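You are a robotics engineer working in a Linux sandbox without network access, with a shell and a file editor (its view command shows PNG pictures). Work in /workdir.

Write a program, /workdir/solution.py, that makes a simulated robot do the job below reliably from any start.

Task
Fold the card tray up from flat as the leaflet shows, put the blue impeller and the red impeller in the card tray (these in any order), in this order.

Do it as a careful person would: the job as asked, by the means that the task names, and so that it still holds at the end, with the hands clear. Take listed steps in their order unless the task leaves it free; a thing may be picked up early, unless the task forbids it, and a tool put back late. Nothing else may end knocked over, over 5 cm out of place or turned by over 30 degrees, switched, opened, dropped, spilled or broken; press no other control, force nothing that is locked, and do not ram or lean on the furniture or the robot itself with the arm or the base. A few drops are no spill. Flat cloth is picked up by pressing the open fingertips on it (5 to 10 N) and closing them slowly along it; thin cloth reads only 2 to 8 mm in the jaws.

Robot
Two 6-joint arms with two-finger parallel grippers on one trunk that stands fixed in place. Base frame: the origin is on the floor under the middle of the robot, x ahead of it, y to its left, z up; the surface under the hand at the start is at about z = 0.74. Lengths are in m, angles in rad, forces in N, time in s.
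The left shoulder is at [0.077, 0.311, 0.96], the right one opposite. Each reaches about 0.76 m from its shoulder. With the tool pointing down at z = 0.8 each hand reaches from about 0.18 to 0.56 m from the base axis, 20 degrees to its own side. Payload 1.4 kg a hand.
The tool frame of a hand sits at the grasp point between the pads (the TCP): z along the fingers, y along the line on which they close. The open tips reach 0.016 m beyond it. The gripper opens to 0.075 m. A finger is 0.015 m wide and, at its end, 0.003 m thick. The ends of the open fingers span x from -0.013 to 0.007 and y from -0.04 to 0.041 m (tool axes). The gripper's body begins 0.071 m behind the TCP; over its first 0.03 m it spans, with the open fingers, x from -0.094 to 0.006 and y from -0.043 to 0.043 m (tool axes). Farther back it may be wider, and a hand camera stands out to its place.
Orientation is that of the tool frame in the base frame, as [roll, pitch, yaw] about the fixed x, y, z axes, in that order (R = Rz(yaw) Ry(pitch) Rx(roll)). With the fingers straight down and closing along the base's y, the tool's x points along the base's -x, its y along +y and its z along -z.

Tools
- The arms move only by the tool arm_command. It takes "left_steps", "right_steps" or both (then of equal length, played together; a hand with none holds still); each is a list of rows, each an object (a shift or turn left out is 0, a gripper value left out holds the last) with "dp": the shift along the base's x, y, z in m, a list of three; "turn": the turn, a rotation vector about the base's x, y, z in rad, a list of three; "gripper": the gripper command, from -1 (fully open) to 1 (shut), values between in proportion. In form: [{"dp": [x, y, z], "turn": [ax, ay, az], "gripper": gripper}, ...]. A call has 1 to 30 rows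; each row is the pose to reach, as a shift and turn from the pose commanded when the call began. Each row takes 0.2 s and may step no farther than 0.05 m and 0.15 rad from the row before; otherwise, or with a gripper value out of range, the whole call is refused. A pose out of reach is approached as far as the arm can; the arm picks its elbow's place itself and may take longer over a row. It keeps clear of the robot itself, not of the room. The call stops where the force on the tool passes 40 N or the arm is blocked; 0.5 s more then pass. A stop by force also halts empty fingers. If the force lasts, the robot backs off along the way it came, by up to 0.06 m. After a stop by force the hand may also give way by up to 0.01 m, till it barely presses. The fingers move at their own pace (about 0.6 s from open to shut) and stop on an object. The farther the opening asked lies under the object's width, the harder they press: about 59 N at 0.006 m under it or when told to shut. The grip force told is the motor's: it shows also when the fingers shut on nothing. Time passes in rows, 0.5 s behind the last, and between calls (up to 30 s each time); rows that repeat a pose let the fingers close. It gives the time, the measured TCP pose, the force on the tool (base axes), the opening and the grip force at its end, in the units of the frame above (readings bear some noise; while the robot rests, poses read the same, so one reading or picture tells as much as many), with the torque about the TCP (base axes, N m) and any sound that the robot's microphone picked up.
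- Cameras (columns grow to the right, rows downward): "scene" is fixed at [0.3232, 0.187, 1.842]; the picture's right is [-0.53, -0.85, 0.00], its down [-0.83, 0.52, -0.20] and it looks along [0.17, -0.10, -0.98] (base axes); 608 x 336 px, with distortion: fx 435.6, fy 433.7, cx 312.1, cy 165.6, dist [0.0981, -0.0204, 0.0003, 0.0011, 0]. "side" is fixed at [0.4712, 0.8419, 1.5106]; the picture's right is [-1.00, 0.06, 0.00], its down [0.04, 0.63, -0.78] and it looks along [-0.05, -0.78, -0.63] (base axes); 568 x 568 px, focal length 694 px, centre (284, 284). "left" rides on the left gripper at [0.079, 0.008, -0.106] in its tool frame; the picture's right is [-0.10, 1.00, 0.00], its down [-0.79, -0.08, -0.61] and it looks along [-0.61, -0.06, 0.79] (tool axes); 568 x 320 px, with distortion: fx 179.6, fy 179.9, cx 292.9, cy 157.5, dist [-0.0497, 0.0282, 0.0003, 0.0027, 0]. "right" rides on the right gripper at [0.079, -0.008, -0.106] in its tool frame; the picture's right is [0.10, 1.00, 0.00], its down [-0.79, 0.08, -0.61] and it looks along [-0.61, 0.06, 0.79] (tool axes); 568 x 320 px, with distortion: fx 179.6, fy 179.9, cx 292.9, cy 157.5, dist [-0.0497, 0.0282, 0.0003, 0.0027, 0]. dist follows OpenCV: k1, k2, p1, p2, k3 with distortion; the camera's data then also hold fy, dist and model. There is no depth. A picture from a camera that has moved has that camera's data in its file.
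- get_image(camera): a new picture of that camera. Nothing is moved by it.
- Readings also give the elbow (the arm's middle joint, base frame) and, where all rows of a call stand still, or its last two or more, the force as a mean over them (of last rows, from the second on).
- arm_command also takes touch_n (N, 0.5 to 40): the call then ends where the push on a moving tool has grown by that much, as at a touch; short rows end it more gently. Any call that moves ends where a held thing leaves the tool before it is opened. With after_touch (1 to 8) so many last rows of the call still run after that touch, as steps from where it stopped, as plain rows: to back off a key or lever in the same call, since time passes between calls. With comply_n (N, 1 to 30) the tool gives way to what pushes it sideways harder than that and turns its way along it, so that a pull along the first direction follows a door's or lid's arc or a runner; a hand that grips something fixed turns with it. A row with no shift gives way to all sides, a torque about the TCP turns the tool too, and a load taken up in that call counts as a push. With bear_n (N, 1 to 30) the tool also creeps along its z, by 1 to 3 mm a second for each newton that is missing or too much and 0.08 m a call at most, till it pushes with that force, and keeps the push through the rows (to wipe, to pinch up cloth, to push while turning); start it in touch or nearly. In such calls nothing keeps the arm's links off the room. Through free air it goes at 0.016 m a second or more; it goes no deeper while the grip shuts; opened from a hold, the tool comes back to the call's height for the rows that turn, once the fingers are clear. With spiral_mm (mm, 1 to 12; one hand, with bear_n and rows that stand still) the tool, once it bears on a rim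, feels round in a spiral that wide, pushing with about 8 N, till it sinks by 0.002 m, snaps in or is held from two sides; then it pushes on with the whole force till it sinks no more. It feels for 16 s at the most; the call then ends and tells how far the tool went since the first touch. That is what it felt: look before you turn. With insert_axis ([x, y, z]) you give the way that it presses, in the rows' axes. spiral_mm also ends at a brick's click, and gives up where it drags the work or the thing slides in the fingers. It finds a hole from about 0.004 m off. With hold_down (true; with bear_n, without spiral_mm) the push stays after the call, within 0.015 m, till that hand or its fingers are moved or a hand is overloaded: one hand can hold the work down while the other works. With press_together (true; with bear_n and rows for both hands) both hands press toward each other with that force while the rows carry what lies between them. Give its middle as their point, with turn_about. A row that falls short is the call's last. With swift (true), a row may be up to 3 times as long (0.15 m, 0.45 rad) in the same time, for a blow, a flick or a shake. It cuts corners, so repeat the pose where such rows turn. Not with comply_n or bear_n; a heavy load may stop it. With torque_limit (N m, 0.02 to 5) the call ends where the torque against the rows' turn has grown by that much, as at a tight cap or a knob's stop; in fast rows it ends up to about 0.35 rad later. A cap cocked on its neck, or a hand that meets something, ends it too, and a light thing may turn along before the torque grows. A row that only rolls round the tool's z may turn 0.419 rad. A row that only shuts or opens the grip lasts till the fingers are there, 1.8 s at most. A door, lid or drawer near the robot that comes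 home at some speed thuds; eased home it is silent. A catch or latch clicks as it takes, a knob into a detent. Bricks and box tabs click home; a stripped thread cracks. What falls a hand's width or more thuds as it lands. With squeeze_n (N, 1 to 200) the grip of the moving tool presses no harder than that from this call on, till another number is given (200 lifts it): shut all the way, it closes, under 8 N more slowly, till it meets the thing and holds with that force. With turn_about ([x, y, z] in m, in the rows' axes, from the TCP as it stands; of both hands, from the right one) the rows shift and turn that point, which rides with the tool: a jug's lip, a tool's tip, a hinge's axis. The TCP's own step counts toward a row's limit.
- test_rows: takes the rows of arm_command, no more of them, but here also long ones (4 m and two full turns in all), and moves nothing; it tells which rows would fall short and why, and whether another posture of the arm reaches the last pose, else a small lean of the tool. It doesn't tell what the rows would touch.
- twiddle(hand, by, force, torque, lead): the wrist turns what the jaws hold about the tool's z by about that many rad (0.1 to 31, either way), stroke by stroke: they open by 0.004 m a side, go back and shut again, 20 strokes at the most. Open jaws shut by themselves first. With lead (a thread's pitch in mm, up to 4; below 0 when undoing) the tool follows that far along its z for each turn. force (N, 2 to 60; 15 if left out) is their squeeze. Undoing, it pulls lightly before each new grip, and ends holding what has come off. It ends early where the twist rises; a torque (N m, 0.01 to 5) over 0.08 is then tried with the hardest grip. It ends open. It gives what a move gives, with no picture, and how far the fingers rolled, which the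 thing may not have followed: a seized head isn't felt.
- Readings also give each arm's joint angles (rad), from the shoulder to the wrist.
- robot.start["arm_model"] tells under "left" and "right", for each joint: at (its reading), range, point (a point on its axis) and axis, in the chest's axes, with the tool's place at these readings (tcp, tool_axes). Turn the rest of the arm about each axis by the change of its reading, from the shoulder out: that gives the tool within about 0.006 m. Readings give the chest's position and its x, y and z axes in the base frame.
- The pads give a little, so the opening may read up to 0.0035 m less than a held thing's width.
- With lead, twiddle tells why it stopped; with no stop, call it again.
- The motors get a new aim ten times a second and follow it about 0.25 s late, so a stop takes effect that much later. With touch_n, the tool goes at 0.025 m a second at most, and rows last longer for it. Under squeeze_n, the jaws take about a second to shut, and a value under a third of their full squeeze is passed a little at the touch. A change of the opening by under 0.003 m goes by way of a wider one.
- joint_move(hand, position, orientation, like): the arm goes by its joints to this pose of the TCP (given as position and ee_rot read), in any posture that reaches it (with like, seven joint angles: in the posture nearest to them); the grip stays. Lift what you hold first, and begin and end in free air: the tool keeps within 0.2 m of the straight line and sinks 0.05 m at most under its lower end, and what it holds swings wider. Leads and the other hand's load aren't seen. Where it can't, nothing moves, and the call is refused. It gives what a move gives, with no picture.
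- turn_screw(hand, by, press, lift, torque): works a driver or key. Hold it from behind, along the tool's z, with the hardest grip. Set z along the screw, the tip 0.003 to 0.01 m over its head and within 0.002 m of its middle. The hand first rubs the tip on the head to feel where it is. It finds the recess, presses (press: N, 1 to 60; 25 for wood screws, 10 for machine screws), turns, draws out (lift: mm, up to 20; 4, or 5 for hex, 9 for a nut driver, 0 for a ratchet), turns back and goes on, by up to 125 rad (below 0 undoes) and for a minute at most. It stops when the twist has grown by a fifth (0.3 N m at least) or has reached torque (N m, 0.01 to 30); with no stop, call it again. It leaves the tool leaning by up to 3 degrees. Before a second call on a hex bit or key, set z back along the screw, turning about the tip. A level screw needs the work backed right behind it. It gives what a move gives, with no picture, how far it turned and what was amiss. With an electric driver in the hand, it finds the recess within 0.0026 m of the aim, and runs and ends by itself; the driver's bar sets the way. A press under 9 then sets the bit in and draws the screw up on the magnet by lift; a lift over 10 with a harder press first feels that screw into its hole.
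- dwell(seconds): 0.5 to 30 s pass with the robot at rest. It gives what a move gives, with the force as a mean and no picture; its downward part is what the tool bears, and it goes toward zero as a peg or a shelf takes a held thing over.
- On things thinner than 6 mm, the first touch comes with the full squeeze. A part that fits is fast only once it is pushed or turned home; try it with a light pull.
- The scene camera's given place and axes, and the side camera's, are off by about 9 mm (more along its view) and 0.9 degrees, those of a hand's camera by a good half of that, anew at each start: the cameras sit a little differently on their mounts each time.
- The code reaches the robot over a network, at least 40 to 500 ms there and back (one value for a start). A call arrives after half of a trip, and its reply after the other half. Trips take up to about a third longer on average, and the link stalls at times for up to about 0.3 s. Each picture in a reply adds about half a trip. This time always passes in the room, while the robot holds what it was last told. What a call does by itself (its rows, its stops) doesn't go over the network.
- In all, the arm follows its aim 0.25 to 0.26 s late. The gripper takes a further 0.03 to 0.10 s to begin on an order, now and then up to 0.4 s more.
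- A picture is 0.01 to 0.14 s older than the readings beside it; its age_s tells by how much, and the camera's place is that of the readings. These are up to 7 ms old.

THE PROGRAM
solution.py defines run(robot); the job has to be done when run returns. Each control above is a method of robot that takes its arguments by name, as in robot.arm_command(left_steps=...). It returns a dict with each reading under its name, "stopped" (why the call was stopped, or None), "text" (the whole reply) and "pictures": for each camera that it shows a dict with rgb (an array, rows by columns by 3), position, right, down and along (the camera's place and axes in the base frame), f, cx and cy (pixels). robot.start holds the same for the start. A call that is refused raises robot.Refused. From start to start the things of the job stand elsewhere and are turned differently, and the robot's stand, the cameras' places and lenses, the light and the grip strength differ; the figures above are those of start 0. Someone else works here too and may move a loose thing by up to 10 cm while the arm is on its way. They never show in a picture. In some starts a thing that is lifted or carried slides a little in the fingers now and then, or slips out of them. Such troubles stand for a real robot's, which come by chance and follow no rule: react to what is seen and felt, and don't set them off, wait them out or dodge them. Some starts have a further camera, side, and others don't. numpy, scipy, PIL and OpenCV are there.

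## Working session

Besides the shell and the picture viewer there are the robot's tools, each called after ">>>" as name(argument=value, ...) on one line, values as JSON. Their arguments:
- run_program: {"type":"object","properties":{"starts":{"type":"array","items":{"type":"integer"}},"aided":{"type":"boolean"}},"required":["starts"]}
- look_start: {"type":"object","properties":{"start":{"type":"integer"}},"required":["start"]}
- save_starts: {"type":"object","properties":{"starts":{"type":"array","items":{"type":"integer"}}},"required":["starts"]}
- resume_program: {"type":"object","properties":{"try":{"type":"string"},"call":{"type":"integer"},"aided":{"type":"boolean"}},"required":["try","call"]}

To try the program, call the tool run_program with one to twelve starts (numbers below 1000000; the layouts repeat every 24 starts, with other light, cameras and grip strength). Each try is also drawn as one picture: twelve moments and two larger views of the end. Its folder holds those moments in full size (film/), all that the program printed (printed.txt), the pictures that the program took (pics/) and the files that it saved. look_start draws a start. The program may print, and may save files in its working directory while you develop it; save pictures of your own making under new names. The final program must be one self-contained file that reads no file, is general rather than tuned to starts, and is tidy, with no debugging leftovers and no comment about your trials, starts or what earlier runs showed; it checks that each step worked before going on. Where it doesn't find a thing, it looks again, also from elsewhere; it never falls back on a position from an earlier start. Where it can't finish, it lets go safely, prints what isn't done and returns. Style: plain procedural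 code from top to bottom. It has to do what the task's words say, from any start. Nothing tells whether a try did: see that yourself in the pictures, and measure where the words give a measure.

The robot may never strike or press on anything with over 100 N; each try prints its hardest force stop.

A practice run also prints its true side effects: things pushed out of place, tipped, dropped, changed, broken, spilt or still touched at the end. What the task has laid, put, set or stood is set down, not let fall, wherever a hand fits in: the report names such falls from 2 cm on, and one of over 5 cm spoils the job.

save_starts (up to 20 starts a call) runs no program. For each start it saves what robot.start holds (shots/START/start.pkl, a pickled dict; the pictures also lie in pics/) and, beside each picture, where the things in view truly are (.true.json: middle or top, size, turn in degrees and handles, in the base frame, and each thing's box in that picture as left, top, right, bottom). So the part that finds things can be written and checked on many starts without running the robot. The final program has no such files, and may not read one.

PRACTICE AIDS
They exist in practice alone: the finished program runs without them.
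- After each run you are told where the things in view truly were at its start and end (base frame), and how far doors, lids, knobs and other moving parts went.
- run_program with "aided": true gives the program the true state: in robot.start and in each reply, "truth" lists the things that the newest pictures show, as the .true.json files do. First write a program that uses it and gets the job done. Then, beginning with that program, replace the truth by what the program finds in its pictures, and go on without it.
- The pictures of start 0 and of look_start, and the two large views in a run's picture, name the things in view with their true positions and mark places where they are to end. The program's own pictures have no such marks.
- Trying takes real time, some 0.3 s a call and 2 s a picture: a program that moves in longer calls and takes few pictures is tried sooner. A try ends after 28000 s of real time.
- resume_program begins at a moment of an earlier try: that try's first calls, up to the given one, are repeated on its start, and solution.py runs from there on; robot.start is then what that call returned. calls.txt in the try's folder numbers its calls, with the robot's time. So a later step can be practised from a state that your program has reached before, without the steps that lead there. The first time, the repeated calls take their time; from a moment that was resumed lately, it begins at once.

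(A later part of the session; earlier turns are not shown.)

```bash
cd /workdir; wc -l src/*.py; cat src/i_impeller.py
```

```text
  166 src/a_kin.py
  287 src/b_card.py
  141 src/c_map.py
  213 src/d_motion.py
  229 src/e_look.py
  167 src/f_paths.py
  158 src/g_plan.py
  339 src/h_job.py
  169 src/i_impeller.py
   83 src/y_run.py
  189 src/z_debug.py
 2141 total
def stem_grip(hand, places, pitches):
    """The heading and pitch at which the hand best holds an impeller at all of these places, and the merit of that."""
    heading = np.degrees(np.arctan2(*(np.mean(places, 0) - SHOULDER[hand][:2])[::-1]))
    grips = [(heading + off, pitch) for pitch in pitches for off in (0, 25, -25, 55, -55)]
    merits = []
    for heading, pitch in grips:
        task = (Stance(hand, 0, 0, pitch, 0), [stem_key(heading, pitch, gap=40), stem_key(heading, pitch, CARRY)])
        merits.append(free_room(hand, *task_poses(task, np.c_[places, np.zeros(len(places))])).min())
    number = np.argmax(np.minimum(merits, 0.01) - 0.00002 * np.arange(len(grips)))
    return grips[number], merits[number]


def search_impeller(colour):
    """Look for an impeller with the fixed cameras, the arms out of the way, and then with the hands' cameras."""
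    for hand in HANDS:
        park(hand)
    for camera in S['fixed']:
        found = find_impeller(look(camera), colour, S['tray'], 0.7)
        if found:
            S['impeller'][colour] = found[0]
            return
    for hand in HANDS:
        for p, R in viewpoints(hand, np.r_[0.45, SHOULDER[hand][1] * 0.8, TABLE], 4):
            fly(hand, p, R, OPEN / 1000)
            found = find_impeller(look(hand), colour, S['tray'], 0.7)
            if found:
                S['impeller'][colour] = found[0]
                return
        park(hand)
    raise Trouble(f'the {colour} impeller is not to be seen')


def view_impeller(hand, colour, heading, pitch):
    """Look at an impeller from above and behind; True if it is still where it was last seen."""
    place = S['impeller'].pop(colour)
    above = placed(np.r_[place[:2], 0], [stem_key(heading, min(pitch, 25), CARRY)])[0]
    backs = tool_place(above) - np.arange(0.025, 0.2, 0.01)[:, None] * rot(2, np.radians(heading))[:, 0]
    room = free_room(hand, backs, np.array([above['R']] * len(backs)), OPEN / 1000)
    fly(hand, backs[np.argmax(np.minimum(room, 0.005))], above['R'], OPEN / 1000)
    view = look(hand)
    found = find_impeller(view, colour, place, 0.15)
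    if not found:
        return False
    gauged = gauge_impeller(view, colour, found[0])
    perched = gauged and gauged[1] > 0.85 and gauged[0][2] > TABLE + 0.035
    S['impeller'][colour] = gauged[0] if perched else found[0]
    return np.linalg.norm((S['impeller'][colour] - place)[:2]) < 0.03


def pick(hand, colour, heading, pitch):
    """Lift an impeller by its stem, or round its body if it has fallen over; False if it is not where it was last seen."""
    def go(*steps, **options):
        rise = (place[2] - TABLE - S['height error'][hand]) * 1000
        play(hand, placed(np.r_[place[:2], 0], [stem_key(heading, pitch, rise + height, *rest) for height, *rest in steps]), **options)

    park(OTHER[hand])
    if not view_impeller(hand, colour, heading, pitch):
        return False
    place, foot = S['impeller'][colour], S['impeller'][colour][2]
    go((50, OPEN), step=0.025)
    for _ in range(3):
        go((26, OPEN, 2), step=0.025, squeeze_n=200)
        found = gauge_impeller(look(hand), colour, place)
        if not found or np.linalg.norm((found[0] - place)[:2]) > 0.04:
            go((CARRY, OPEN), step=0.025)
            return False
        place, match = found
        S['upright'] = match > 0.82 and abs(place[2] - foot) < 0.015
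        if S['upright']:
            go((22, 50, 2), (0, 50, 4))
            send(hand, [2 * S['aim'][hand] - S['now'][hand]] * 9, [0.05] * 2 + [0.024] * 2 + [0] * 5)
        else:
            place[2] = foot
            go((26, OPEN, 2), (-BODY_GRIP, OPEN, 6), (-BODY_GRIP, 0, 6), squeeze_n=30)
        if 0.006 < finger_gap(hand) < (0.014 if S['upright'] else 0.07):
            go((10, 0, 2), (CARRY - 1000 * (foot - TABLE), 0), step=0.02)
            break
        go((0 if S['upright'] else -BODY_GRIP, OPEN, 3))
    check_gap(hand, 6, 70, f'the {colour} impeller')
    return True


def set_down(hand, colour, heading, pitch, place, height):
    """Carry the held impeller to a place and let it go when it has come to rest at that height."""
    def go(*steps, step=0.02):
        play(hand, placed(np.r_[place, 0], [stem_key(heading, pitch, *each) for each in steps]), step=step)

    height, gap = height - (0 if S['upright'] else BODY_GRIP), np.clip(1000 * finger_gap(hand) + 12, 32, OPEN)
    go((CARRY,), step=0.03)
    check_gap(hand, 6, 70, f'the {colour} impeller')
    go((height + 14,), (height - 2, 0, 4))
    go((height - 2, gap, 3), (CARRY, gap))
    S['impeller'][colour] = np.r_[place, TABLE]


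def set_aside(colour, avoid):
    """Stand an impeller on a free spot in easy reach, clear of these points and of the middle of the work."""
    release()
    place = S['impeller'][colour]
    spots = box_points(np.arange(0.26, 0.66, 0.02), np.arange(-0.5, 0.51, 0.02), [TABLE])
    others = [p for name, p in S['impeller'].items() if name != colour]
    avoid = np.concatenate([avoid[:, :2], rim_points(S['tray'])[:, :2], np.reshape(others, (-1, 3))[:, :2]])
    clear = np.linalg.norm(spots[:, None, :2] - avoid, axis=-1).min(1)
    room = np.min([map_value(S['inside'], spots) - 0.045, map_value(S['clutter'], spots) - 0.06,
                   leaflet_distance(spots) - 0.06, clear - 0.05], 0)
    score = np.minimum(room, 0.012) * 6 + np.minimum(clear, 0.14) - 0.15 * np.linalg.norm(spots - place, axis=1)
    best = None
    for hand in HANDS:
        far = np.linalg.norm(spots[:, :2] - SHOULDER[hand][:2], axis=1)
        for number in np.argsort(-np.where((far > 0.22) & (far < 0.5) & (room > 0), score, -1))[:10]:
            grip, merit = stem_grip(hand, [place[:2], spots[number, :2]], (15, 30, 45, 54, 62, 66))
            if room[number] > 0 and (best is None or score[number] + 10 * min(merit, 0.003) > best[0]):
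                best = (score[number] + 10 * min(merit, 0.003), hand, grip, spots[number, :2])
    if best is None:
        raise Trouble(f'no free spot for the {colour} impeller')
    _, hand, grip, spot = best
    if pick(hand, colour, *grip):
        set_down(hand, colour, *grip, spot, 0)


def make_way(tasks, poses):
    """Set aside an impeller that is in the way of the tray at these poses or of the tasks; True if there was one."""
    poses = np.array(poses)
    points = [outline_at(poses).reshape(-1, 3)]
    radii = [np.zeros(len(points[0]))]
    for task in tasks:
        middles, radius = hand_balls(*task_poses(task, poses))
        points.append(middles.reshape(-1, 3))
        radii.append(np.broadcast_to(radius, middles.shape[:-1]).ravel())
    points, radii = np.concatenate(points), np.concatenate(radii)
    for colour in list(S['impeller']):
        if (impeller_distance(colour, points) - radii).min() < 0.008:
            set_aside(colour, points[points[:, 2] - radii < TABLE + 0.06])
            return True
    return False


def in_tray(colour):
    n, t, _ = (S['impeller'][colour] - [*S['tray'][:2], 0]) @ rot(2, S['tray'][2]) * 1000
    return abs(n) < 68 and abs(t) < 38


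def put_in(colour):
    """Stand an impeller in the half of the tray that is nearer to it, or in the one that is still free."""
    release()
    if colour not in S['impeller']:
        search_impeller(colour)
    place, axis = S['impeller'][colour], rot(2, S['tray'][2])[:2, 0]
    taken = [S['impeller'][name] for name in S['impeller'] if name != colour and in_tray(name)]
    half = -np.sign((taken[0][:2] - S['tray'][:2]) @ axis) if taken else np.sign((place[:2] - S['tray'][:2]) @ axis)
    spot = S['tray'][:2] + 0.036 * half * axis
    if not in_tray(colour):
        options = {hand: stem_grip(hand, [place[:2], spot], (15, 24, 32)) for hand in HANDS}
        hand = max(HANDS, key=lambda hand: options[hand][1])
        grip, merit = options[hand]
        if merit < -0.002:
            set_aside(colour, np.zeros((0, 3)))
            return False
        if not pick(hand, colour, *grip):
            return False
        locate()
        set_down(hand, colour, *grip, S['tray'][:2] + 0.036 * half * rot(2, S['tray'][2])[:2, 0], 3)
    for hand in HANDS:
        park(hand)
    del S['impeller'][colour]
    locate()
    return colour in S['impeller'] and in_tray(colour)
```

```bash
cd /workdir; cat src/y_run.py; cat src/z_debug.py; cat dev/build.py; cat dev/sub.py
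```

```text
def begin(robot):
    S.clear()
    S.update(robot=robot, sent={}, aim={}, lead={}, strain={}, force={}, gap={}, mount={}, impeller={}, clicks=0,
             holder=None, done=set(), doubt=[], tried=collections.Counter(),
             fixed=[camera for camera in ('scene', 'side') if camera in robot.start['pictures']],
             error={'left': np.zeros(16), 'right': np.zeros(16), 'scene': np.zeros(6), 'side': np.zeros(6)},
             tray=np.zeros(15), give=np.full(15, 0.04), leaflet=np.array([2.0, 0, np.pi]), clutter=np.ones(MAP_POINTS.shape[:2]))
    S['height error'] = {'left': 0.0, 'right': 0.0}
    note(robot.start)
    S['sent'], S['adrift'] = dict(S['now']), set(HANDS)
    for hand in HANDS:
        start_afresh(hand)
        (p, R), (place, axes) = read_pose(hand, robot.start), picture_pose(robot.start['pictures'][hand])
        S['mount'][hand], S['gap'][hand] = ((place - p) @ R, R.T @ axes), OPEN / 1000


def let_go():
    """Open both hands where they are and lift them clear."""
    S['holder'] = None
    for hand in HANDS:
        start_afresh(hand)
        p, R = true_pose(hand, S['now'][hand])
        if p[2] < TABLE + 0.13:
            gap = min(finger_gap(hand) + 0.025, OPEN / 1000)
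            rows = [S['now'][hand]] * 3 + [raised(hand, S['now'][hand], height, 0) for height in np.arange(0.015, TABLE + 0.15 - p[2], 0.015)]
            try:
                send(hand, with_lead(hand, rows), [gap] * len(rows), squeeze_n=200)
            except Trouble:
                pass


def recover():
    """Get both hands out of the way and see how things stand."""
    let_go()
    for hand in HANDS:
        park(hand)
    if 'calibrated' in S['done']:
        locate()


def persist(name, step, *details):
    """Repeat a step till it reports success."""
    troubles, upset = 0, False
    while name not in S['done']:
        S['tried'][name] += 1
        if S['tried'][name] > 24 or troubles > 5:
            raise Trouble(f'{step.__name__} did not work')
        try:
            if upset:
                recover()
                upset = False
            if step(*details):
                S['done'].add(name)
        except (Trouble, S['robot'].Refused) as trouble:
            print(f'{step.__name__}: {trouble}')
            troubles, upset = troubles + 1, True


def work():
    persist('calibrated', calibrate)
    persist(('wall', FAR_WALL), fold_wall, FAR_WALL, 150, 80, wall_needs(NEAR_WALL))
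    persist(('wall', NEAR_WALL), fold_wall, NEAR_WALL, 130, 62, [[clamping_task(0, FAR_WALL)]] + held_needs(2, FAR_WALL))
    for end in (2, 0):
        for wall in (FAR_WALL, NEAR_WALL):
            persist(('ear', end, wall), fold_ear, end, wall)
    for end in (0, 2):
        persist(('end', end), roll_end, end)
    for colour in COLOURS:
        persist(colour, put_in, colour)


def run(robot):
    begin(robot)
    try:
        work()
    except Trouble as trouble:
        print('Not done:', trouble)
        let_go()
    for hand in HANDS:
        try:
            park(hand)
        except Trouble as trouble:
            print(trouble)


# ================================================================ development only
import pickle, time, traceback
np.set_printoptions(precision=3, suppress=True, linewidth=220)
LOG = []
TRACE = open('trace.txt', 'w')
SHORT = {'front wall': 'F', 'back wall': 'B', 'left front ear': 'lf', 'left back ear': 'lb', 'right front ear': 'rf', 'right back ear': 'rb', 'left outer wall': 'Lo', 'left wall top': 'Lt', 'left inner wall': 'Li', 'right outer wall': 'Ro', 'right wall top': 'Rt', 'right inner wall': 'Ri'}


def truth_state(things, near):
    d = {x['name']: x for x in things or []}
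    if 'card tray' not in d:
        return None
    c = d['card tray']
    a = np.radians(c['yaw'])
    if 'card tray right outer wall' in d and 'card tray left outer wall' in d:
        v = np.array(d['card tray right outer wall']['pivot']) - d['card tray left outer wall']['pivot']
        a = np.arctan2(v[1], v[0])
    a = near + (a - near + np.pi / 2) % np.pi - np.pi / 2
    x = np.r_[c['centre'][:2], a, np.full(12, np.nan)]
    for name, t in d.items():
        if 'now' not in t:
            continue
        u, v, _ = (np.array(t['centre'] if 'ear' not in name else t['pivot']) - c['centre']) @ rot(2, a)
        end = 0 if u > 0 else 2
        if 'ear' in name: i = EAR[(end, int(np.sign(u * v)))]
        elif 'outer' in name: i = OUTER[end]
        elif 'top' in name: i = TOP[end]
        elif 'inner' in name: i = INNER[end]
        else: i = WALL[1 if ((np.array(t['pivot']) - c['centre']) @ rot(2, a))[1] > 0 else 3]
        x[i] = np.radians(t['now'])
    return x


def tray_text(x):
    if x is None:
        return ''
    a = ['%d' % round(v) if np.isfinite(v) else '?' for v in np.degrees(x[3:])]
    return '@%.0f,%.0f,%.1f W %s/%s E0 %s/%s E2 %s/%s F0 %s/%s/%s F2 %s/%s/%s' % (x[0] * 1000, x[1] * 1000, np.degrees(x[2]), *a[:6], a[6], a[8], a[10], a[7], a[9], a[11])


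def snapshot():
    return pickle.loads(pickle.dumps({k: tuple(v) if k == 'holder' and v else v for k, v in S.items() if k not in ('robot', 'reply', 'clutter', 'inside')}))


class Recorder:
    def __init__(self, robot):
        self.robot, self.start, self.Refused, self.calls, self.truth, self.clock = robot, robot.start, robot.Refused, 0, robot.start.get('truth'), robot.start['clock']

    def __getattr__(self, name):
        def call(**kw):
            r = getattr(self.robot, name)(**kw)
            self.calls += 1
            self.clock = r.get('clock', self.clock)
            self.truth = (self.truth or []) + (r.get('truth') or []) if name == 'get_image' else r.get('truth')
            LOG.append({'call': self.calls, 'name': name, 'reply': r, 'S': snapshot(), 'kw': kw, 'cpu': time.process_time(), 'wall': time.time()})
            extra = [l for l in r['text'].split('\n') if not l.startswith(('left_', 'right_', 'chest', 'clock', 'right joints', 'left joints', 'truth', 'stops so far', 'picture'))]
            if extra and name != 'get_image':
                print('   **', str(extra)[:230], file=TRACE)
            return r
        return call


def true_tray():
    return truth_state(S['robot'].truth, S['tray'][2])


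def traced(name, after=None):
    inner = globals()[name]

    def outer(*args, **kw):
        result = inner(*args, **kw)
        after(result, *args, **kw)
        return result
    globals()[name] = outer


def say(*words):
    print('#%d t%.0f' % (S['robot'].calls, S['robot'].clock), *words, flush=True, file=TRACE)


def played(_, hand, keys, *a, **kw):
    import inspect
    k = keys[-1]
    p, R = tool_now(hand)
    back = rot(2, -S['tray'][2])
    J, w = jacobian(hand, S['now'][hand], k['tip']), 1 / (STICTION * STIFFNESS)
    F = np.linalg.lstsq(J.T * w[:, None], STIFFNESS * (S['sent'][hand] - S['now'][hand] - S['lead'][hand]) * w, rcond=None)[0]
    f = inspect.stack()[2]
    say(hand[0], f.function, 'to', np.round(back @ (k['p'] - [*S['tray'][:2], TABLE]) * 1000).astype(int), 'err', np.round(back @ (p + R @ k['tip'] - k['p']) * 1000).astype(int),
        'F', np.round(back @ F).astype(int), 'gap %.1f/%.0f' % (finger_gap(hand) * 1000, S['reply'][hand + '_finger_force']), tray_text(true_tray()))


traced('play', played)
def sent(_, hand, *a, **kw):
    import inspect
    if inspect.stack()[2].function == 'pick':
        say('settled', np.round((tool_now(hand)[0] - true_pose(hand, S['aim'][hand])[0]) * 1000), 'gap %.1f' % (finger_gap(hand) * 1000))


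traced('send', sent)
traced('sight_blank', lambda r, hand, view: say('sight', hand, r is not None))
traced('fit_arms', lambda r, *a: say('arms', tray_text(S['tray']), 'true', tray_text(true_tray())[:18], '\n   ', np.round(S['error']['left'] / ARM_ERROR, 1), '\n   ', np.round(S['error']['right'] / ARM_ERROR, 1)))
traced('survey', lambda r, *a: say('survey', S['leaflet'], S['impeller'], S['error']['scene'], S['error']['side']))
MARKS, LOOKS, RESUME = [], [], None
USE_TRUTH = False
real_track = track_tray


def track_tray(views):
    guess, changed, quality = S['tray'].copy(), list(S['doubt']), 1
    truth = true_tray()
    if truth is None or not USE_TRUTH:
        tray, quality = real_track(views)
    else:
        tray = np.where(np.isnan(truth), guess, truth)
        tray[:3] += S['offset']
        near, _, _, quality = fit_outline(views[:1], tray, spread_of(0.004, 0.02), (6, 4, 3, 3))
        tray = near if quality > 0.4 else tray
    LOOKS.append({'call': S['robot'].calls, 'count': len(views), 'guess': guess, 'changed': changed, 'truth': truth, 'tray': tray})
    if truth is not None:
        S.setdefault('offset', tray[:3] - truth[:3])
        d = tray - truth - np.r_[S['offset'], np.zeros(12)]
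        say('LOOK q%.2f' % quality, np.round(d[:3] * [1000, 1000, 57.3]).astype(int), {i: (int(np.degrees(tray[i])), int(np.degrees(truth[i]))) for i in range(3, 15) if abs(d[i]) > 0.12}, '| true', tray_text(truth))
    else:
        say('LOOK q%.2f' % quality, tray_text(tray))
    return tray, quality


traced('best_pose', lambda r, start, grip, needs: say('best_pose', grip[0], np.round(r[0] * [1000, 1000, 57.3]), round(r[1] * 1000)))
traced('fly', lambda r, hand, *a: say('fly', hand, tray_text(true_tray())))
traced('find_impeller', lambda r, view, colour, *a: r and r[1] < 0.75 and say('impeller', colour, r))
traced('gauge_impeller', lambda r, view, colour, near: say('close look', colour, r and (np.round((r[0] - near) * 1000), round(float(r[1]), 2))))
traced('set_down', lambda r, *a: say('set down', a))
plain_persist = persist


def persist(name, step, *details):
    def marked(*a):
        MARKS.append((S['robot'].calls, name, snapshot()))
        say('==== STEP', name)
        try:
            ok = step(*a)
        except Trouble as t:
            say('TROUBLE', t, [f.name for f in traceback.extract_tb(t.__traceback__)][1:])
            raise
        say('==== ->', ok)
        return ok
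    marked.__name__ = step.__name__
    if name not in S['done']:
        plain_persist(name, marked, *details)
        if name == STOP_AFTER:
            raise Trouble('stop')


STOP_AFTER = None
plain_begin = begin


def begin(robot):
    if RESUME is None:
        return plain_begin(robot)
    import base64, zlib
    S.clear()
    S.update(pickle.loads(zlib.decompress(base64.b64decode(RESUME))), robot=robot)
    robot.calls = S.pop('calls')
    S.setdefault('doubt', [])
    S.setdefault('give', np.full(15, 0.04))
    S['done'].add('calibrated')
    S['holder'] = S['holder'] and Stance(*S['holder'])
    note({**S.pop('last reply'), **robot.start})


plain_run = run


def run(robot):
    t0 = time.time()
    try:
        plain_run(Recorder(robot))
    except SystemExit:
        pass
    except Exception:
        traceback.print_exc()
    finally:
        print('t %.0f' % S['robot'].clock, len(S['done']), {k: v for k, v in S['tried'].items() if v > 1})
        say('end; wall %.0f s, cpu %.0f s' % (time.time() - t0, time.process_time()), time.strftime('%H:%M:%S'))
        pickle.dump({'log': LOG, 'start': robot.start, 'maps': {k: S.get(k) for k in ('clutter', 'inside')}, 'S': snapshot(), 'marks': MARKS, 'looks': LOOKS}, open('log.pkl', 'wb'))
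"""build.py [NAME=value ...] [resume RUN CALL]"""
import sys,glob,pickle,zlib,base64
src=''.join(open(f).read() for f in sorted(glob.glob('/workdir/src/[a-z]_*.py')))
a=sys.argv[1:]
if 'resume' in a:
    i=a.index('resume');run,call=a[i+1],int(a[i+2]);a=a[:i]+a[i+3:]
    d=glob.glob(f'/workdir/runs/{run}*');assert len(d)==1,d
    L=pickle.load(open(d[0]+'/log.pkl','rb'))
    m=[m for m in L['marks'] if m[0]==call][0]
    last=[x for x in L['log'] if x['call']<=call and x['name']!='get_image']
    rep={k:v for k,v in (last[-1]['reply'] if last else L['start']).items() if k not in('pictures','truth')}
    S={**m[2],**L['maps'],'calls':call,'last reply':rep}
    src+='\nRESUME = %r\n'%base64.b64encode(zlib.compress(pickle.dumps(S)))
    print(d[0],m[1])
src+='\n'+'\n'.join(open(x).read() if x.endswith('.py') else x for x in a)+'\n'
open('/workdir/solution.py','w').write(src)
compile(src,'s','exec')
def sub(f,*pairs):
    s=open('/workdir/src/'+f).read()
    for a,b in zip(pairs[::2],pairs[1::2]):
        assert s.count(a)==1,(f,a,s.count(a))
        s=s.replace(a,b)
    open('/workdir/src/'+f,'w').write(s)
def between(f,a,b,new):
    s=open('/workdir/src/'+f).read();i=s.index(a);j=s.index(b,i) if b else len(s)
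    open('/workdir/src/'+f,'w').write(s[:i]+new+s[j:])
```

```bash
cd /workdir; cat src/d_motion.py; cat src/e_look.py
```

```text
# ---------------------------------------------------------------- moving

OPEN = 75.0  # mm


def pad(finger=0, gap=0):
    """The tip of one finger (1 or -1, along the tool's y), or the middle between both, in mm."""
    return np.array([-1, finger * gap / 2, 16])


def key(point, R, gap, tip=pad(), force=(0, 0, 0), rows=1):
    """A way point: the tip is at the point (mm) and pushes with the force, the fingers are told to go to the gap."""
    return {'p': np.array(point) / 1000, 'R': R, 'gap': gap / 1000, 'tip': tip / 1000,
            'force': np.array(force, float), 'rows': rows}


def placed(frame, keys):
    """Way points given in a frame on the table (x, y, yaw), in the base frame."""
    R = rot(2, frame[2])
    return [{**k, 'p': R @ k['p'] + [frame[0], frame[1], TABLE], 'R': R @ k['R'], 'force': R @ k['force']} for k in keys]


def tool_place(k):
    return k['p'] - k['R'] @ k['tip']


def listen(reply):
    S['clicks'] += sum(line.count('click') for line in reply['text'].split('\n') if line.startswith('heard'))


def note(reply):
    listen(reply)
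    S['reply'] = reply
    S['now'] = {hand: solve(hand, *read_pose(hand, reply))[0] for hand in HANDS}


def finger_gap(hand):
    return S['reply'][hand + '_finger_gap']


def start_afresh(hand):
    """Take the measured pose as the one that the hand aims at."""
    S['aim'][hand] = S['now'][hand]
    S['lead'][hand], S['strain'][hand], S['force'][hand] = np.zeros(6), np.zeros(6), np.zeros(3)


def send(hand, joints, gaps, **options):
    """Play rows of joint angles and finger gaps. Long steps are split; changes too fine for the fingers are left out."""
    rows, held = [], S['gap'][hand]
    for q, gap in zip(joints, gaps):
        held = 0 if gap < 0.0035 else gap if abs(gap - held) > 0.0032 else held
        rows.append((q, held))
    while rows:
        if hand in S['adrift']:
            anchor(hand)
        p0, R0 = before = links(hand, S['sent'][hand])[6]
        steps, last = [], S['sent'][hand]
        while len(steps) < min(30, len(rows)):
            q, gap = rows[len(steps)]
            p, R = links(hand, q)[6]
            if np.linalg.norm(p - before[0]) > 0.047 or np.linalg.norm(turn_between(before[1], R)) > 0.142:
                rows.insert(len(steps), ((last + q) / 2, gap))
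                continue
            steps.append({'dp': (p - p0).tolist(), 'turn': turn_between(R0, R).tolist(),
                          'gripper': float(np.clip(1 - 2000 * gap / OPEN, -1, 1))})
            before, last = (p, R), q
        note(S['robot'].arm_command(**{hand + '_steps': steps}, **options))
        stop, other = S['reply']['stopped'], OTHER[hand]
        S['sent'][hand], S['gap'][hand] = last, rows[len(steps) - 1][1]
        if stop:
            kept, S['sent'], S['adrift'] = S['sent'][other], dict(S['now']), set(HANDS)
            if 'held thing' not in stop or f'{hand} hand' not in stop:
                raise Trouble(stop)
            anchor(hand)
            if S['force'][other].any():
                send(other, [kept], [S['gap'][other]])
            rows = rows[int(re.search(r'row (\d+)', stop).group(1)) - 1:]
        elif 'out of reach' in S['reply']['text']:
            S['adrift'].add(hand)
            raise Trouble(f'the {hand} hand fell short')
        else:
            rows = rows[len(steps):]


def anchor(hand):
    """Rows count from the last command, which is not known exactly after a stop: command the present pose outright."""
    reply, S['sent'][hand] = S['reply'], S['now'][hand]
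    try:
        note(S['robot'].joint_move(hand=hand, position=reply[hand + '_position'], orientation=reply[hand + '_ee_rot'],
                                   like=reply[hand + '_joint angles']))
    except S['robot'].Refused:
        return
    if S['reply']['stopped']:
        S['sent'], S['adrift'] = dict(S['now']), set(HANDS)
    S['adrift'].discard(hand)


def with_lead(hand, joints):
    """Add to each row the lead that overcomes the joints' friction."""
    led = []
    for q in joints:
        S['lead'][hand] = np.clip(S['lead'][hand] + np.clip(4 * (q - S['aim'][hand]), -0.014, 0.014), -STICTION, STICTION)
        S['aim'][hand] = q
        led.append(q + S['lead'][hand])
    return np.array(led)


def play(hand, keys, step=0.014, **options):
    """Go through way points on straight lines. The arm is soft, so it pushes by being sent that much farther."""
    p, R = true_pose(hand, S['aim'][hand])
    strain, force = S['strain'][hand], S['force'][hand]
    joints, strains, gaps = [], [], []
    for k in keys:
        k = {**k, 'p': k['p'] + S['height error'][hand] * UP}
        start, spin = p + R @ k['tip'], turn_between(R, k['R'])
        count = max(k['rows'], np.linalg.norm(k['p'] - start) / step, np.linalg.norm(spin) / (0.09 if step < 0.02 else 0.13),
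                    np.linalg.norm(k['force'] - force) / 7)
        share = np.linspace(0, 1, int(np.ceil(count)) + 1)[1:, None]
        turned = turn(share * spin) @ R
        joints += list(true_joints(hand, start + share * (k['p'] - start) - turned @ k['tip'], turned))
        end = jacobian(hand, joints[-1], k['tip']).T @ k['force'] * (1 / STIFFNESS + SAG)
        strains += list(strain + share * (end - strain))
        gaps += [k['gap']] * len(share)
        p, R, strain, force = tool_place(k), k['R'], end, k['force']
    S['strain'][hand], S['force'][hand] = strain, force
    send(hand, with_lead(hand, joints) + strains, gaps, **options)


def wait(seconds):
    note(S['robot'].dwell(seconds=seconds))


def loaded_joints(hand):
    """The joint angles, allowing for the bending under the hand's load."""
    return S['now'][hand] - SAG * STIFFNESS * (S['sent'][hand] - S['lead'][hand] - S['now'][hand])


def tool_now(hand):
    return true_pose(hand, loaded_joints(hand))


def free_room(hand, p, R, gap):
    """How far tool poses keep from the arm's limits, the robot's body and the things that must stay (m)."""
    q, spare = solve(hand, p - S['error'][hand][6:9], R)
    q = q - S['error'][hand][:6]
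    room = np.minimum(spare - 0.008, 0.15 * (np.minimum(q - LOW, HIGH - q).min(-1) - 0.08))
    middles, radii = hand_balls(p, R, gap)
    x, y, z = np.moveaxis(middles, -1, 0)
    clear = np.minimum(np.maximum(x - 0.185, z - 0.853), np.hypot(x - 0.06, abs(y) - 0.3) - 0.108)
    clear = np.minimum(clear, leaflet_distance(middles) - 0.015)
    clear = np.minimum(clear, np.maximum(map_value(S['clutter'], middles) - 0.01, z - TABLE - 0.07))
    return np.minimum(room, (clear - radii).min(-1))


def flight_room(hand, joints):
    """Like free_room, for poses in the air: above the tray and away from the other arm too."""
    p, R = true_pose(hand, joints)
    middles, radii = hand_balls(p, R, OPEN / 1000)
    arm, thickness = arm_balls(OTHER[hand], S['now'][OTHER[hand]], finger_gap(OTHER[hand]))
    apart = (np.linalg.norm(middles[..., None, :] - arm, axis=-1) - thickness).min(-1) - 0.015
    above = middles[..., 2] - max(rim_points(S['tray'])[:, 2].max(), TABLE + 0.058) - 0.012
    return np.minimum(free_room(hand, p, R, OPEN / 1000), (np.minimum(apart, above) - radii).min(-1))


def flight(hand, stations):
    """Rows that lead through these joint angles at a brisk pace."""
    rows = [stations[0]]
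    for a, b in zip(stations, stations[1:]):
        p, R = links(hand, np.linspace(a, b, 9))[6]
        count = 8 * max(np.linalg.norm(np.diff(p, axis=0), axis=1).max() / 0.042,
                        np.linalg.norm(turn_between(R[:-1], R[1:]), axis=1).max() / 0.128)
        rows += list(np.linspace(a, b, int(count) + 2)[1:])
    return np.array(rows)


def raised(hand, q, height, inward):
    """Joint angles with the tool that much higher, and nearer to the shoulder."""
    p, R = links(hand, q)[6]
    return np.clip(solve(hand, p + height * UP + inward * unit((SHOULDER[hand] - p) * [1, 1, 0]), R)[0], LOW + 0.1, HIGH - 0.1)


def fly(hand, p, R, gap):
    """Take the hand through free air to a tool pose, by the first of several routes that is clear."""
    start, goal = S['aim'][hand], true_joints(hand, p, R)
    routes = [[]] + [[raised(hand, start, *way), raised(hand, goal, *way)]
                     for way in ((0.04, 0), (0.09, 0), (0.04, 0.05), (0.09, 0.1), (0.16, 0.05))]
    routes.append([raised(hand, start, 0.08, 0.03), solve(hand, *park_pose(hand))[0], raised(hand, goal, 0.08, 0.03)])
    best = (-np.inf, None)
    for route in routes:
        rows = flight(hand, [start] + route + [goal])
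        room = flight_room(hand, rows)
        slack = room.min() - min(0, room[0], room[-1])
        if slack > best[0]:
            best = (slack, rows[1:])
        if slack > -0.002:
            break
    if best[0] < -0.012:
        raise Trouble(f'no clear way for the {hand} hand')
    S['strain'][hand], S['force'][hand] = np.zeros(6), np.zeros(3)
    send(hand, with_lead(hand, best[1]), [gap] * len(best[1]), squeeze_n=200)


def park_pose(hand):
    side = np.sign(SHOULDER[hand][1])
    return np.array([0.22, side * 0.47, 1.0]), facing(side * 15, 5)


def park(hand):
    p, R = park_pose(hand)
    if np.linalg.norm(true_pose(hand, S['now'][hand])[0] - p) > 0.04:
        fly(hand, p, R, OPEN / 1000)


# ---------------------------------------------------------------- looking

FINGER_TIPS = np.array([[0.0057, 0.0397, 0.016], [0.0057, -0.0397, 0.016]])
LOW_CORNER = FINGER_TIPS.mean(0)


def look(camera):
    reply = S['robot'].get_image(camera=camera)
    listen(reply)
    return make_view(camera, reply['pictures'][camera])


def spread_of(place=0.0, yaw=0.0, creases=0.0, camera=(0.0, 0.0)):
    return np.r_[place, place, yaw, np.zeros(12) + creases, [camera[0]] * 3, [camera[1]] * 3]


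def find_blank(view):
    """The flat card anywhere in reach, with its end 0 toward the left; None if it does not show."""
    tray = search_tray(view, np.zeros(15), np.arange(0.24, 0.72, 0.015), np.arange(-0.36, 0.36, 0.015),
                       np.radians(np.arange(0, 180, 6)))
    tray, _, _, quality = fit_outline([view], tray, spread_of(0.03, 0.2, camera=(0.004, 0.001)), (8, 6, 4, 3, 3))
    return tray if quality > 0.55 else None


def viewing_place(hand, target, R, distance):
    """Where the tool has to be for the hand's camera to see the target well."""
    return target - apply(R, S['mount'][hand][0] + distance * np.array([-sind(24), 0, cosd(24)]))


def viewpoints(hand, target, count):
    """Tool poses from which the hand sees the target, as unlike each other as can be, in a short round."""
    heading = np.degrees(np.arctan2(*(target - SHOULDER[hand])[1::-1]))
    yaw, pitch, roll = box_points((-75, -40, 0, 40, 75), (-12, 8, 28), (-28, 0, 28)).T
    R = facing(heading + yaw, pitch, roll)
    p = viewing_place(hand, target, R, 0.29)
    q = solve(hand, p, R)[0]
    good = np.flatnonzero((flight_room(hand, q) > 0.008) & (free_room(hand, p, R, 0.075) > 0.008))
    if not len(good):
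        return []
    apart = np.linalg.norm((q[:, None] - q) * [1, 1, 1, 1, 1, 0.6], axis=-1)
    chosen = [min(good, key=lambda i: abs(yaw[i]) + abs(pitch[i] - 10) + abs(roll[i]))]
    while len(chosen) < min(count, len(good)):
        chosen.append(good[apart[good][:, chosen].min(1).argmax()])
    order = min(itertools.permutations(chosen[1:]), key=lambda rest: apart[[chosen[0], *rest[:-1]], rest].sum() if rest else 0)
    return [(p[i], R[i]) for i in [chosen[0], *order]]


def sight_blank(hand, view):
    """The camera's pose as the flat card shows it, relative to the card; None if the card does not show well."""
    tray, steps = S['tray'], np.arange(-0.06, 0.061, 0.008)
    seen = search_tray(view, tray, tray[0] + steps, tray[1] + steps, tray[2] + np.radians(np.arange(-9, 10, 3)))
    seen, change, information, quality = fit_outline([view], seen, spread_of(camera=(0.012, 0.05)), (16, 12, 9, 6, 4, 3, 3))
    if quality < 0.6:
        return None
    camera, back = shifted(view, change), rot(2, -seen[2])
    doubt = np.linalg.inv(information + np.eye(6)) * 0.3 + np.diag([0.0005**2] * 3 + [0.002**2] * 3)
    return {'hand': hand, 'q': view['q'], 'p': back @ (camera['p'] - [seen[0], seen[1], 0]), 'R': back @ camera['R'],
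            'weight': np.linalg.cholesky(np.linalg.inv(doubt)).T}


def tips_in_picture(hand, view, error):
    place, axes = S['mount'][hand]
    return project({**view, 'p': place + error[9:12], 'R': turn(error[12:15]) @ axes}, FINGER_TIPS)


def sight_fingers(hand, views):
    """The pixels of the two open fingertips: the ends of what is dark in every picture."""
    light = np.max([view['rgb'].mean(-1) for view in views], 0).astype(np.float32)
    pixels = []
    for expected in tips_in_picture(hand, views[0], S['error'][hand]):
        spots = expected + box_points(np.arange(-16, 16, 0.25), np.arange(-16, 16, 0.25), [0])[:, :2]
        values = sample(light, spots)
        dark, bright = np.percentile(values, (3, 60))
        spots = spots[values < (dark + bright) / 2]
        if dark > 0.6 * bright:
            return None
        pixels.append(spots[np.argsort(spots[:, 1], kind='stable')[:160]].mean(0))
    return views[0], np.array(pixels)


def touch_card(hand):
    """Press the shut fingertips on the card's floor in several postures; gives the joint angles at each touch."""
    way = unit((S['tray'] - np.r_[SHOULDER[hand], np.zeros(12)])[:2])
    frame, touches = np.r_[S['tray'][:2] - 0.03 * way, np.arctan2(way[1], way[0])], []
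    for R in (facing(-55, 15), facing(0, 28), facing(55, 15)):
        above, near, down, pressed = placed(frame, [key((0, 0, height), R, 0, LOW_CORNER * 1000, (0, 0, -press), rows) for
                                                    height, press, rows in ((70, 0, 1), (14, 0, 1), (-2, 0, 4), (2, 7, 4))])
        if free_room(hand, np.array([tool_place(above), tool_place(down)]), np.array([down['R']] * 2), 0).min() > 0.005:
            fly(hand, tool_place(above), above['R'], 0)
            play(hand, [near, down, pressed], step=0.025)
            touches.append(loaded_joints(hand))
            play(hand, [near, above], step=0.025)
    park(hand)
    return np.reshape(touches, (-1, 6))


def fit_arms(sights, fingers, touches, guess):
    """Find the arms' errors and the card's pose that explain all sights and touches."""
    def unpack(x):
        return dict(zip(HANDS, x[:32].reshape(2, 16) * ARM_ERROR)), guess + x[32:] * [0.015, 0.015, 0.03]

    def misfit(x):
        errors, (u, v, yaw) = unpack(x)
        parts = [x]
        for hand in {sight['hand'] for sight in sights}:
            q, p, R, weight = (np.array([s[name] for s in sights if s['hand'] == hand]) for name in ('q', 'p', 'R', 'weight'))
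            camera = camera_pose(hand, q, errors[hand])
            miss = np.c_[camera[0] - p @ rot(2, yaw).T - [u, v, 0], turn_between(rot(2, yaw) @ R, camera[1])]
            parts.append(apply(weight, miss).ravel())
            if fingers.get(hand):
                view, pixels = fingers[hand]
                parts.append((tips_in_picture(hand, view, errors[hand]) - pixels).ravel() / 0.5)
            if hand in touches:
                p, R = true_pose(hand, touches[hand], errors[hand])
                parts.append(((p + R @ LOW_CORNER)[:, 2] - TABLE - 0.003) / 0.001)
        return np.concatenate(parts)

    errors, S['tray'][:3] = unpack(least_squares(misfit, np.zeros(35), loss='soft_l1', f_scale=2, max_nfev=8).x)
    S['error'].update(errors)


def survey(view):
    """Chart the table, the leaflet and the impellers from a picture of the scene camera."""
    leaflet = find_leaflet(view, S['tray'])
    if leaflet is not None:
        S['leaflet'] = leaflet
    for colour in COLOURS:
        found = find_impeller(view, colour, S['tray'], 0.65)
        if found:
            S['impeller'][colour] = found[0]
    map_table(view, S['tray'])


def calibrate():
    """Learn the errors of both arms and of the fixed cameras by looking at the flat card from many sides."""
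    for hand in HANDS:
        park(hand)
    view = look('scene')
    before = find_blank(view)
    if before is None:
        before = find_blank(look(S['fixed'][-1]))
    if before is None:
        raise Trouble('the flat card is not to be seen')
    S['tray'] = before.copy()
    survey(view)
    sights, fingers = [], {}
    for hand in HANDS:
        views = []
        for p, R in viewpoints(hand, np.r_[S['tray'][:2], TABLE], 6):
            fly(hand, p, R, OPEN / 1000)
            views.append(look(hand))
            sights += filter(None, [sight_blank(hand, views[-1])])
            if len(views) == 1:
                fit_arms(sights, fingers, {}, before[:3])
        fingers[hand] = views and sight_fingers(hand, views)
        park(hand)
    views = {camera: look(camera) for camera in S['fixed']}
    after, _, _, quality = fit_outline([views['scene']], before, spread_of(0.03, 0.2, camera=(0.004, 0.001)), (6, 4, 3, 3))
    still = quality > 0.55 and abs(rim_points(after) - rim_points(before)).max() < 0.005
    if not still or any(sum(sight['hand'] == hand for sight in sights) < 3 for hand in HANDS):
        return False
    fit_arms(sights, fingers, {}, before[:3])
    fit_arms(sights, fingers, {hand: touch_card(hand) for hand in HANDS}, before[:3])
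    for camera in views:
        align_camera(camera, views[camera])
    locate()
    survey(look('scene'))
    return True


def align_camera(camera, view):
    """Correct a fixed camera's pose so that it sees the card where the hands see it."""
    tray, steps = S['tray'], np.arange(-0.05, 0.051, 0.006)
    seen = search_tray(view, tray, tray[0] + steps, tray[1] + steps, tray[2] + np.radians([-3, 0, 3]))
    first = np.r_[tray[:2] - seen[:2], np.zeros(4)]
    _, change, _, quality = fit_outline([shifted(view, first)], tray, spread_of(camera=(0.012, 0.016)), (8, 6, 4, 3, 3))
    if quality > 0.5:
        S['error'][camera] += first + change
    elif camera != 'scene':
        S['fixed'] = ['scene']


def fit_creases(views, tray):
    """The tray's state near this one with all doubts settled, and the share of its outline that shows."""
    tray, trays = tray.copy(), [fit_outline([view], tray, spread_of(0.003, 0.012), (5, 3, 3))[0] for view in views]
    for creases, choices in S['doubt']:
        tray[creases] = scan_creases(views, trays, creases, choices)
        for each in trays:
            each[creases] = tray[creases]
    return fit_outline(views, tray, spread_of(0.005, 0.02, S['give'][3:]), (5, 3, 3))[::3]


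def track_tray(views):
    """The tray's state in these pictures and how well it fits; it is sought farther off where it fits badly as believed."""
    belief, steps, spread = S['tray'], np.arange(-0.13, 0.131, 0.01), spread_of(0.015, 0.06)
    tray, quality = fit_creases(views, fit_outline(views, belief, spread)[0])
    for view in views:
        if quality < 0.7:
            found = search_tray(view, tray, belief[0] + steps, belief[1] + steps, belief[2] + np.radians(np.arange(-30, 31, 5)))
            found = fit_outline(views, found, spread)[0]
            if abs(rim_points(found) - rim_points(tray)).max() > 0.005:
                found, better = fit_creases(views, np.r_[found[:3], belief[3:]])
                if better > quality + 0.05:
                    tray, quality = found, better
    return tray, quality


def doubt(creases, choices):
    """Have the next look tell which of these angles (degrees) the creases have taken."""
    S['doubt'].append((creases, choices))


def locate(hand=None):
    """Measure the tray and the impellers anew, with the fixed cameras and that hand's."""
    views = [look(camera) for camera in ([hand] if hand else []) + S['fixed']]
    tray, quality = track_tray(views)
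    if quality < 0.35:
        raise Trouble('the tray is not to be seen')
    S['tray'], S['doubt'] = tray, []
    if hand:
        near, _, _, quality = fit_outline(views[:1], tray, spread_of(0.002, 0.012), (4, 3, 3))
        if quality > 0.4:
            S['tray'] = near
    for colour in COLOURS:
        found = find_impeller(views[1 if hand else 0], colour, S['impeller'].get(colour, S['tray']), 0.65)
        if found and found[1] > 0.6:
            S['impeller'][colour] = found[0]
```

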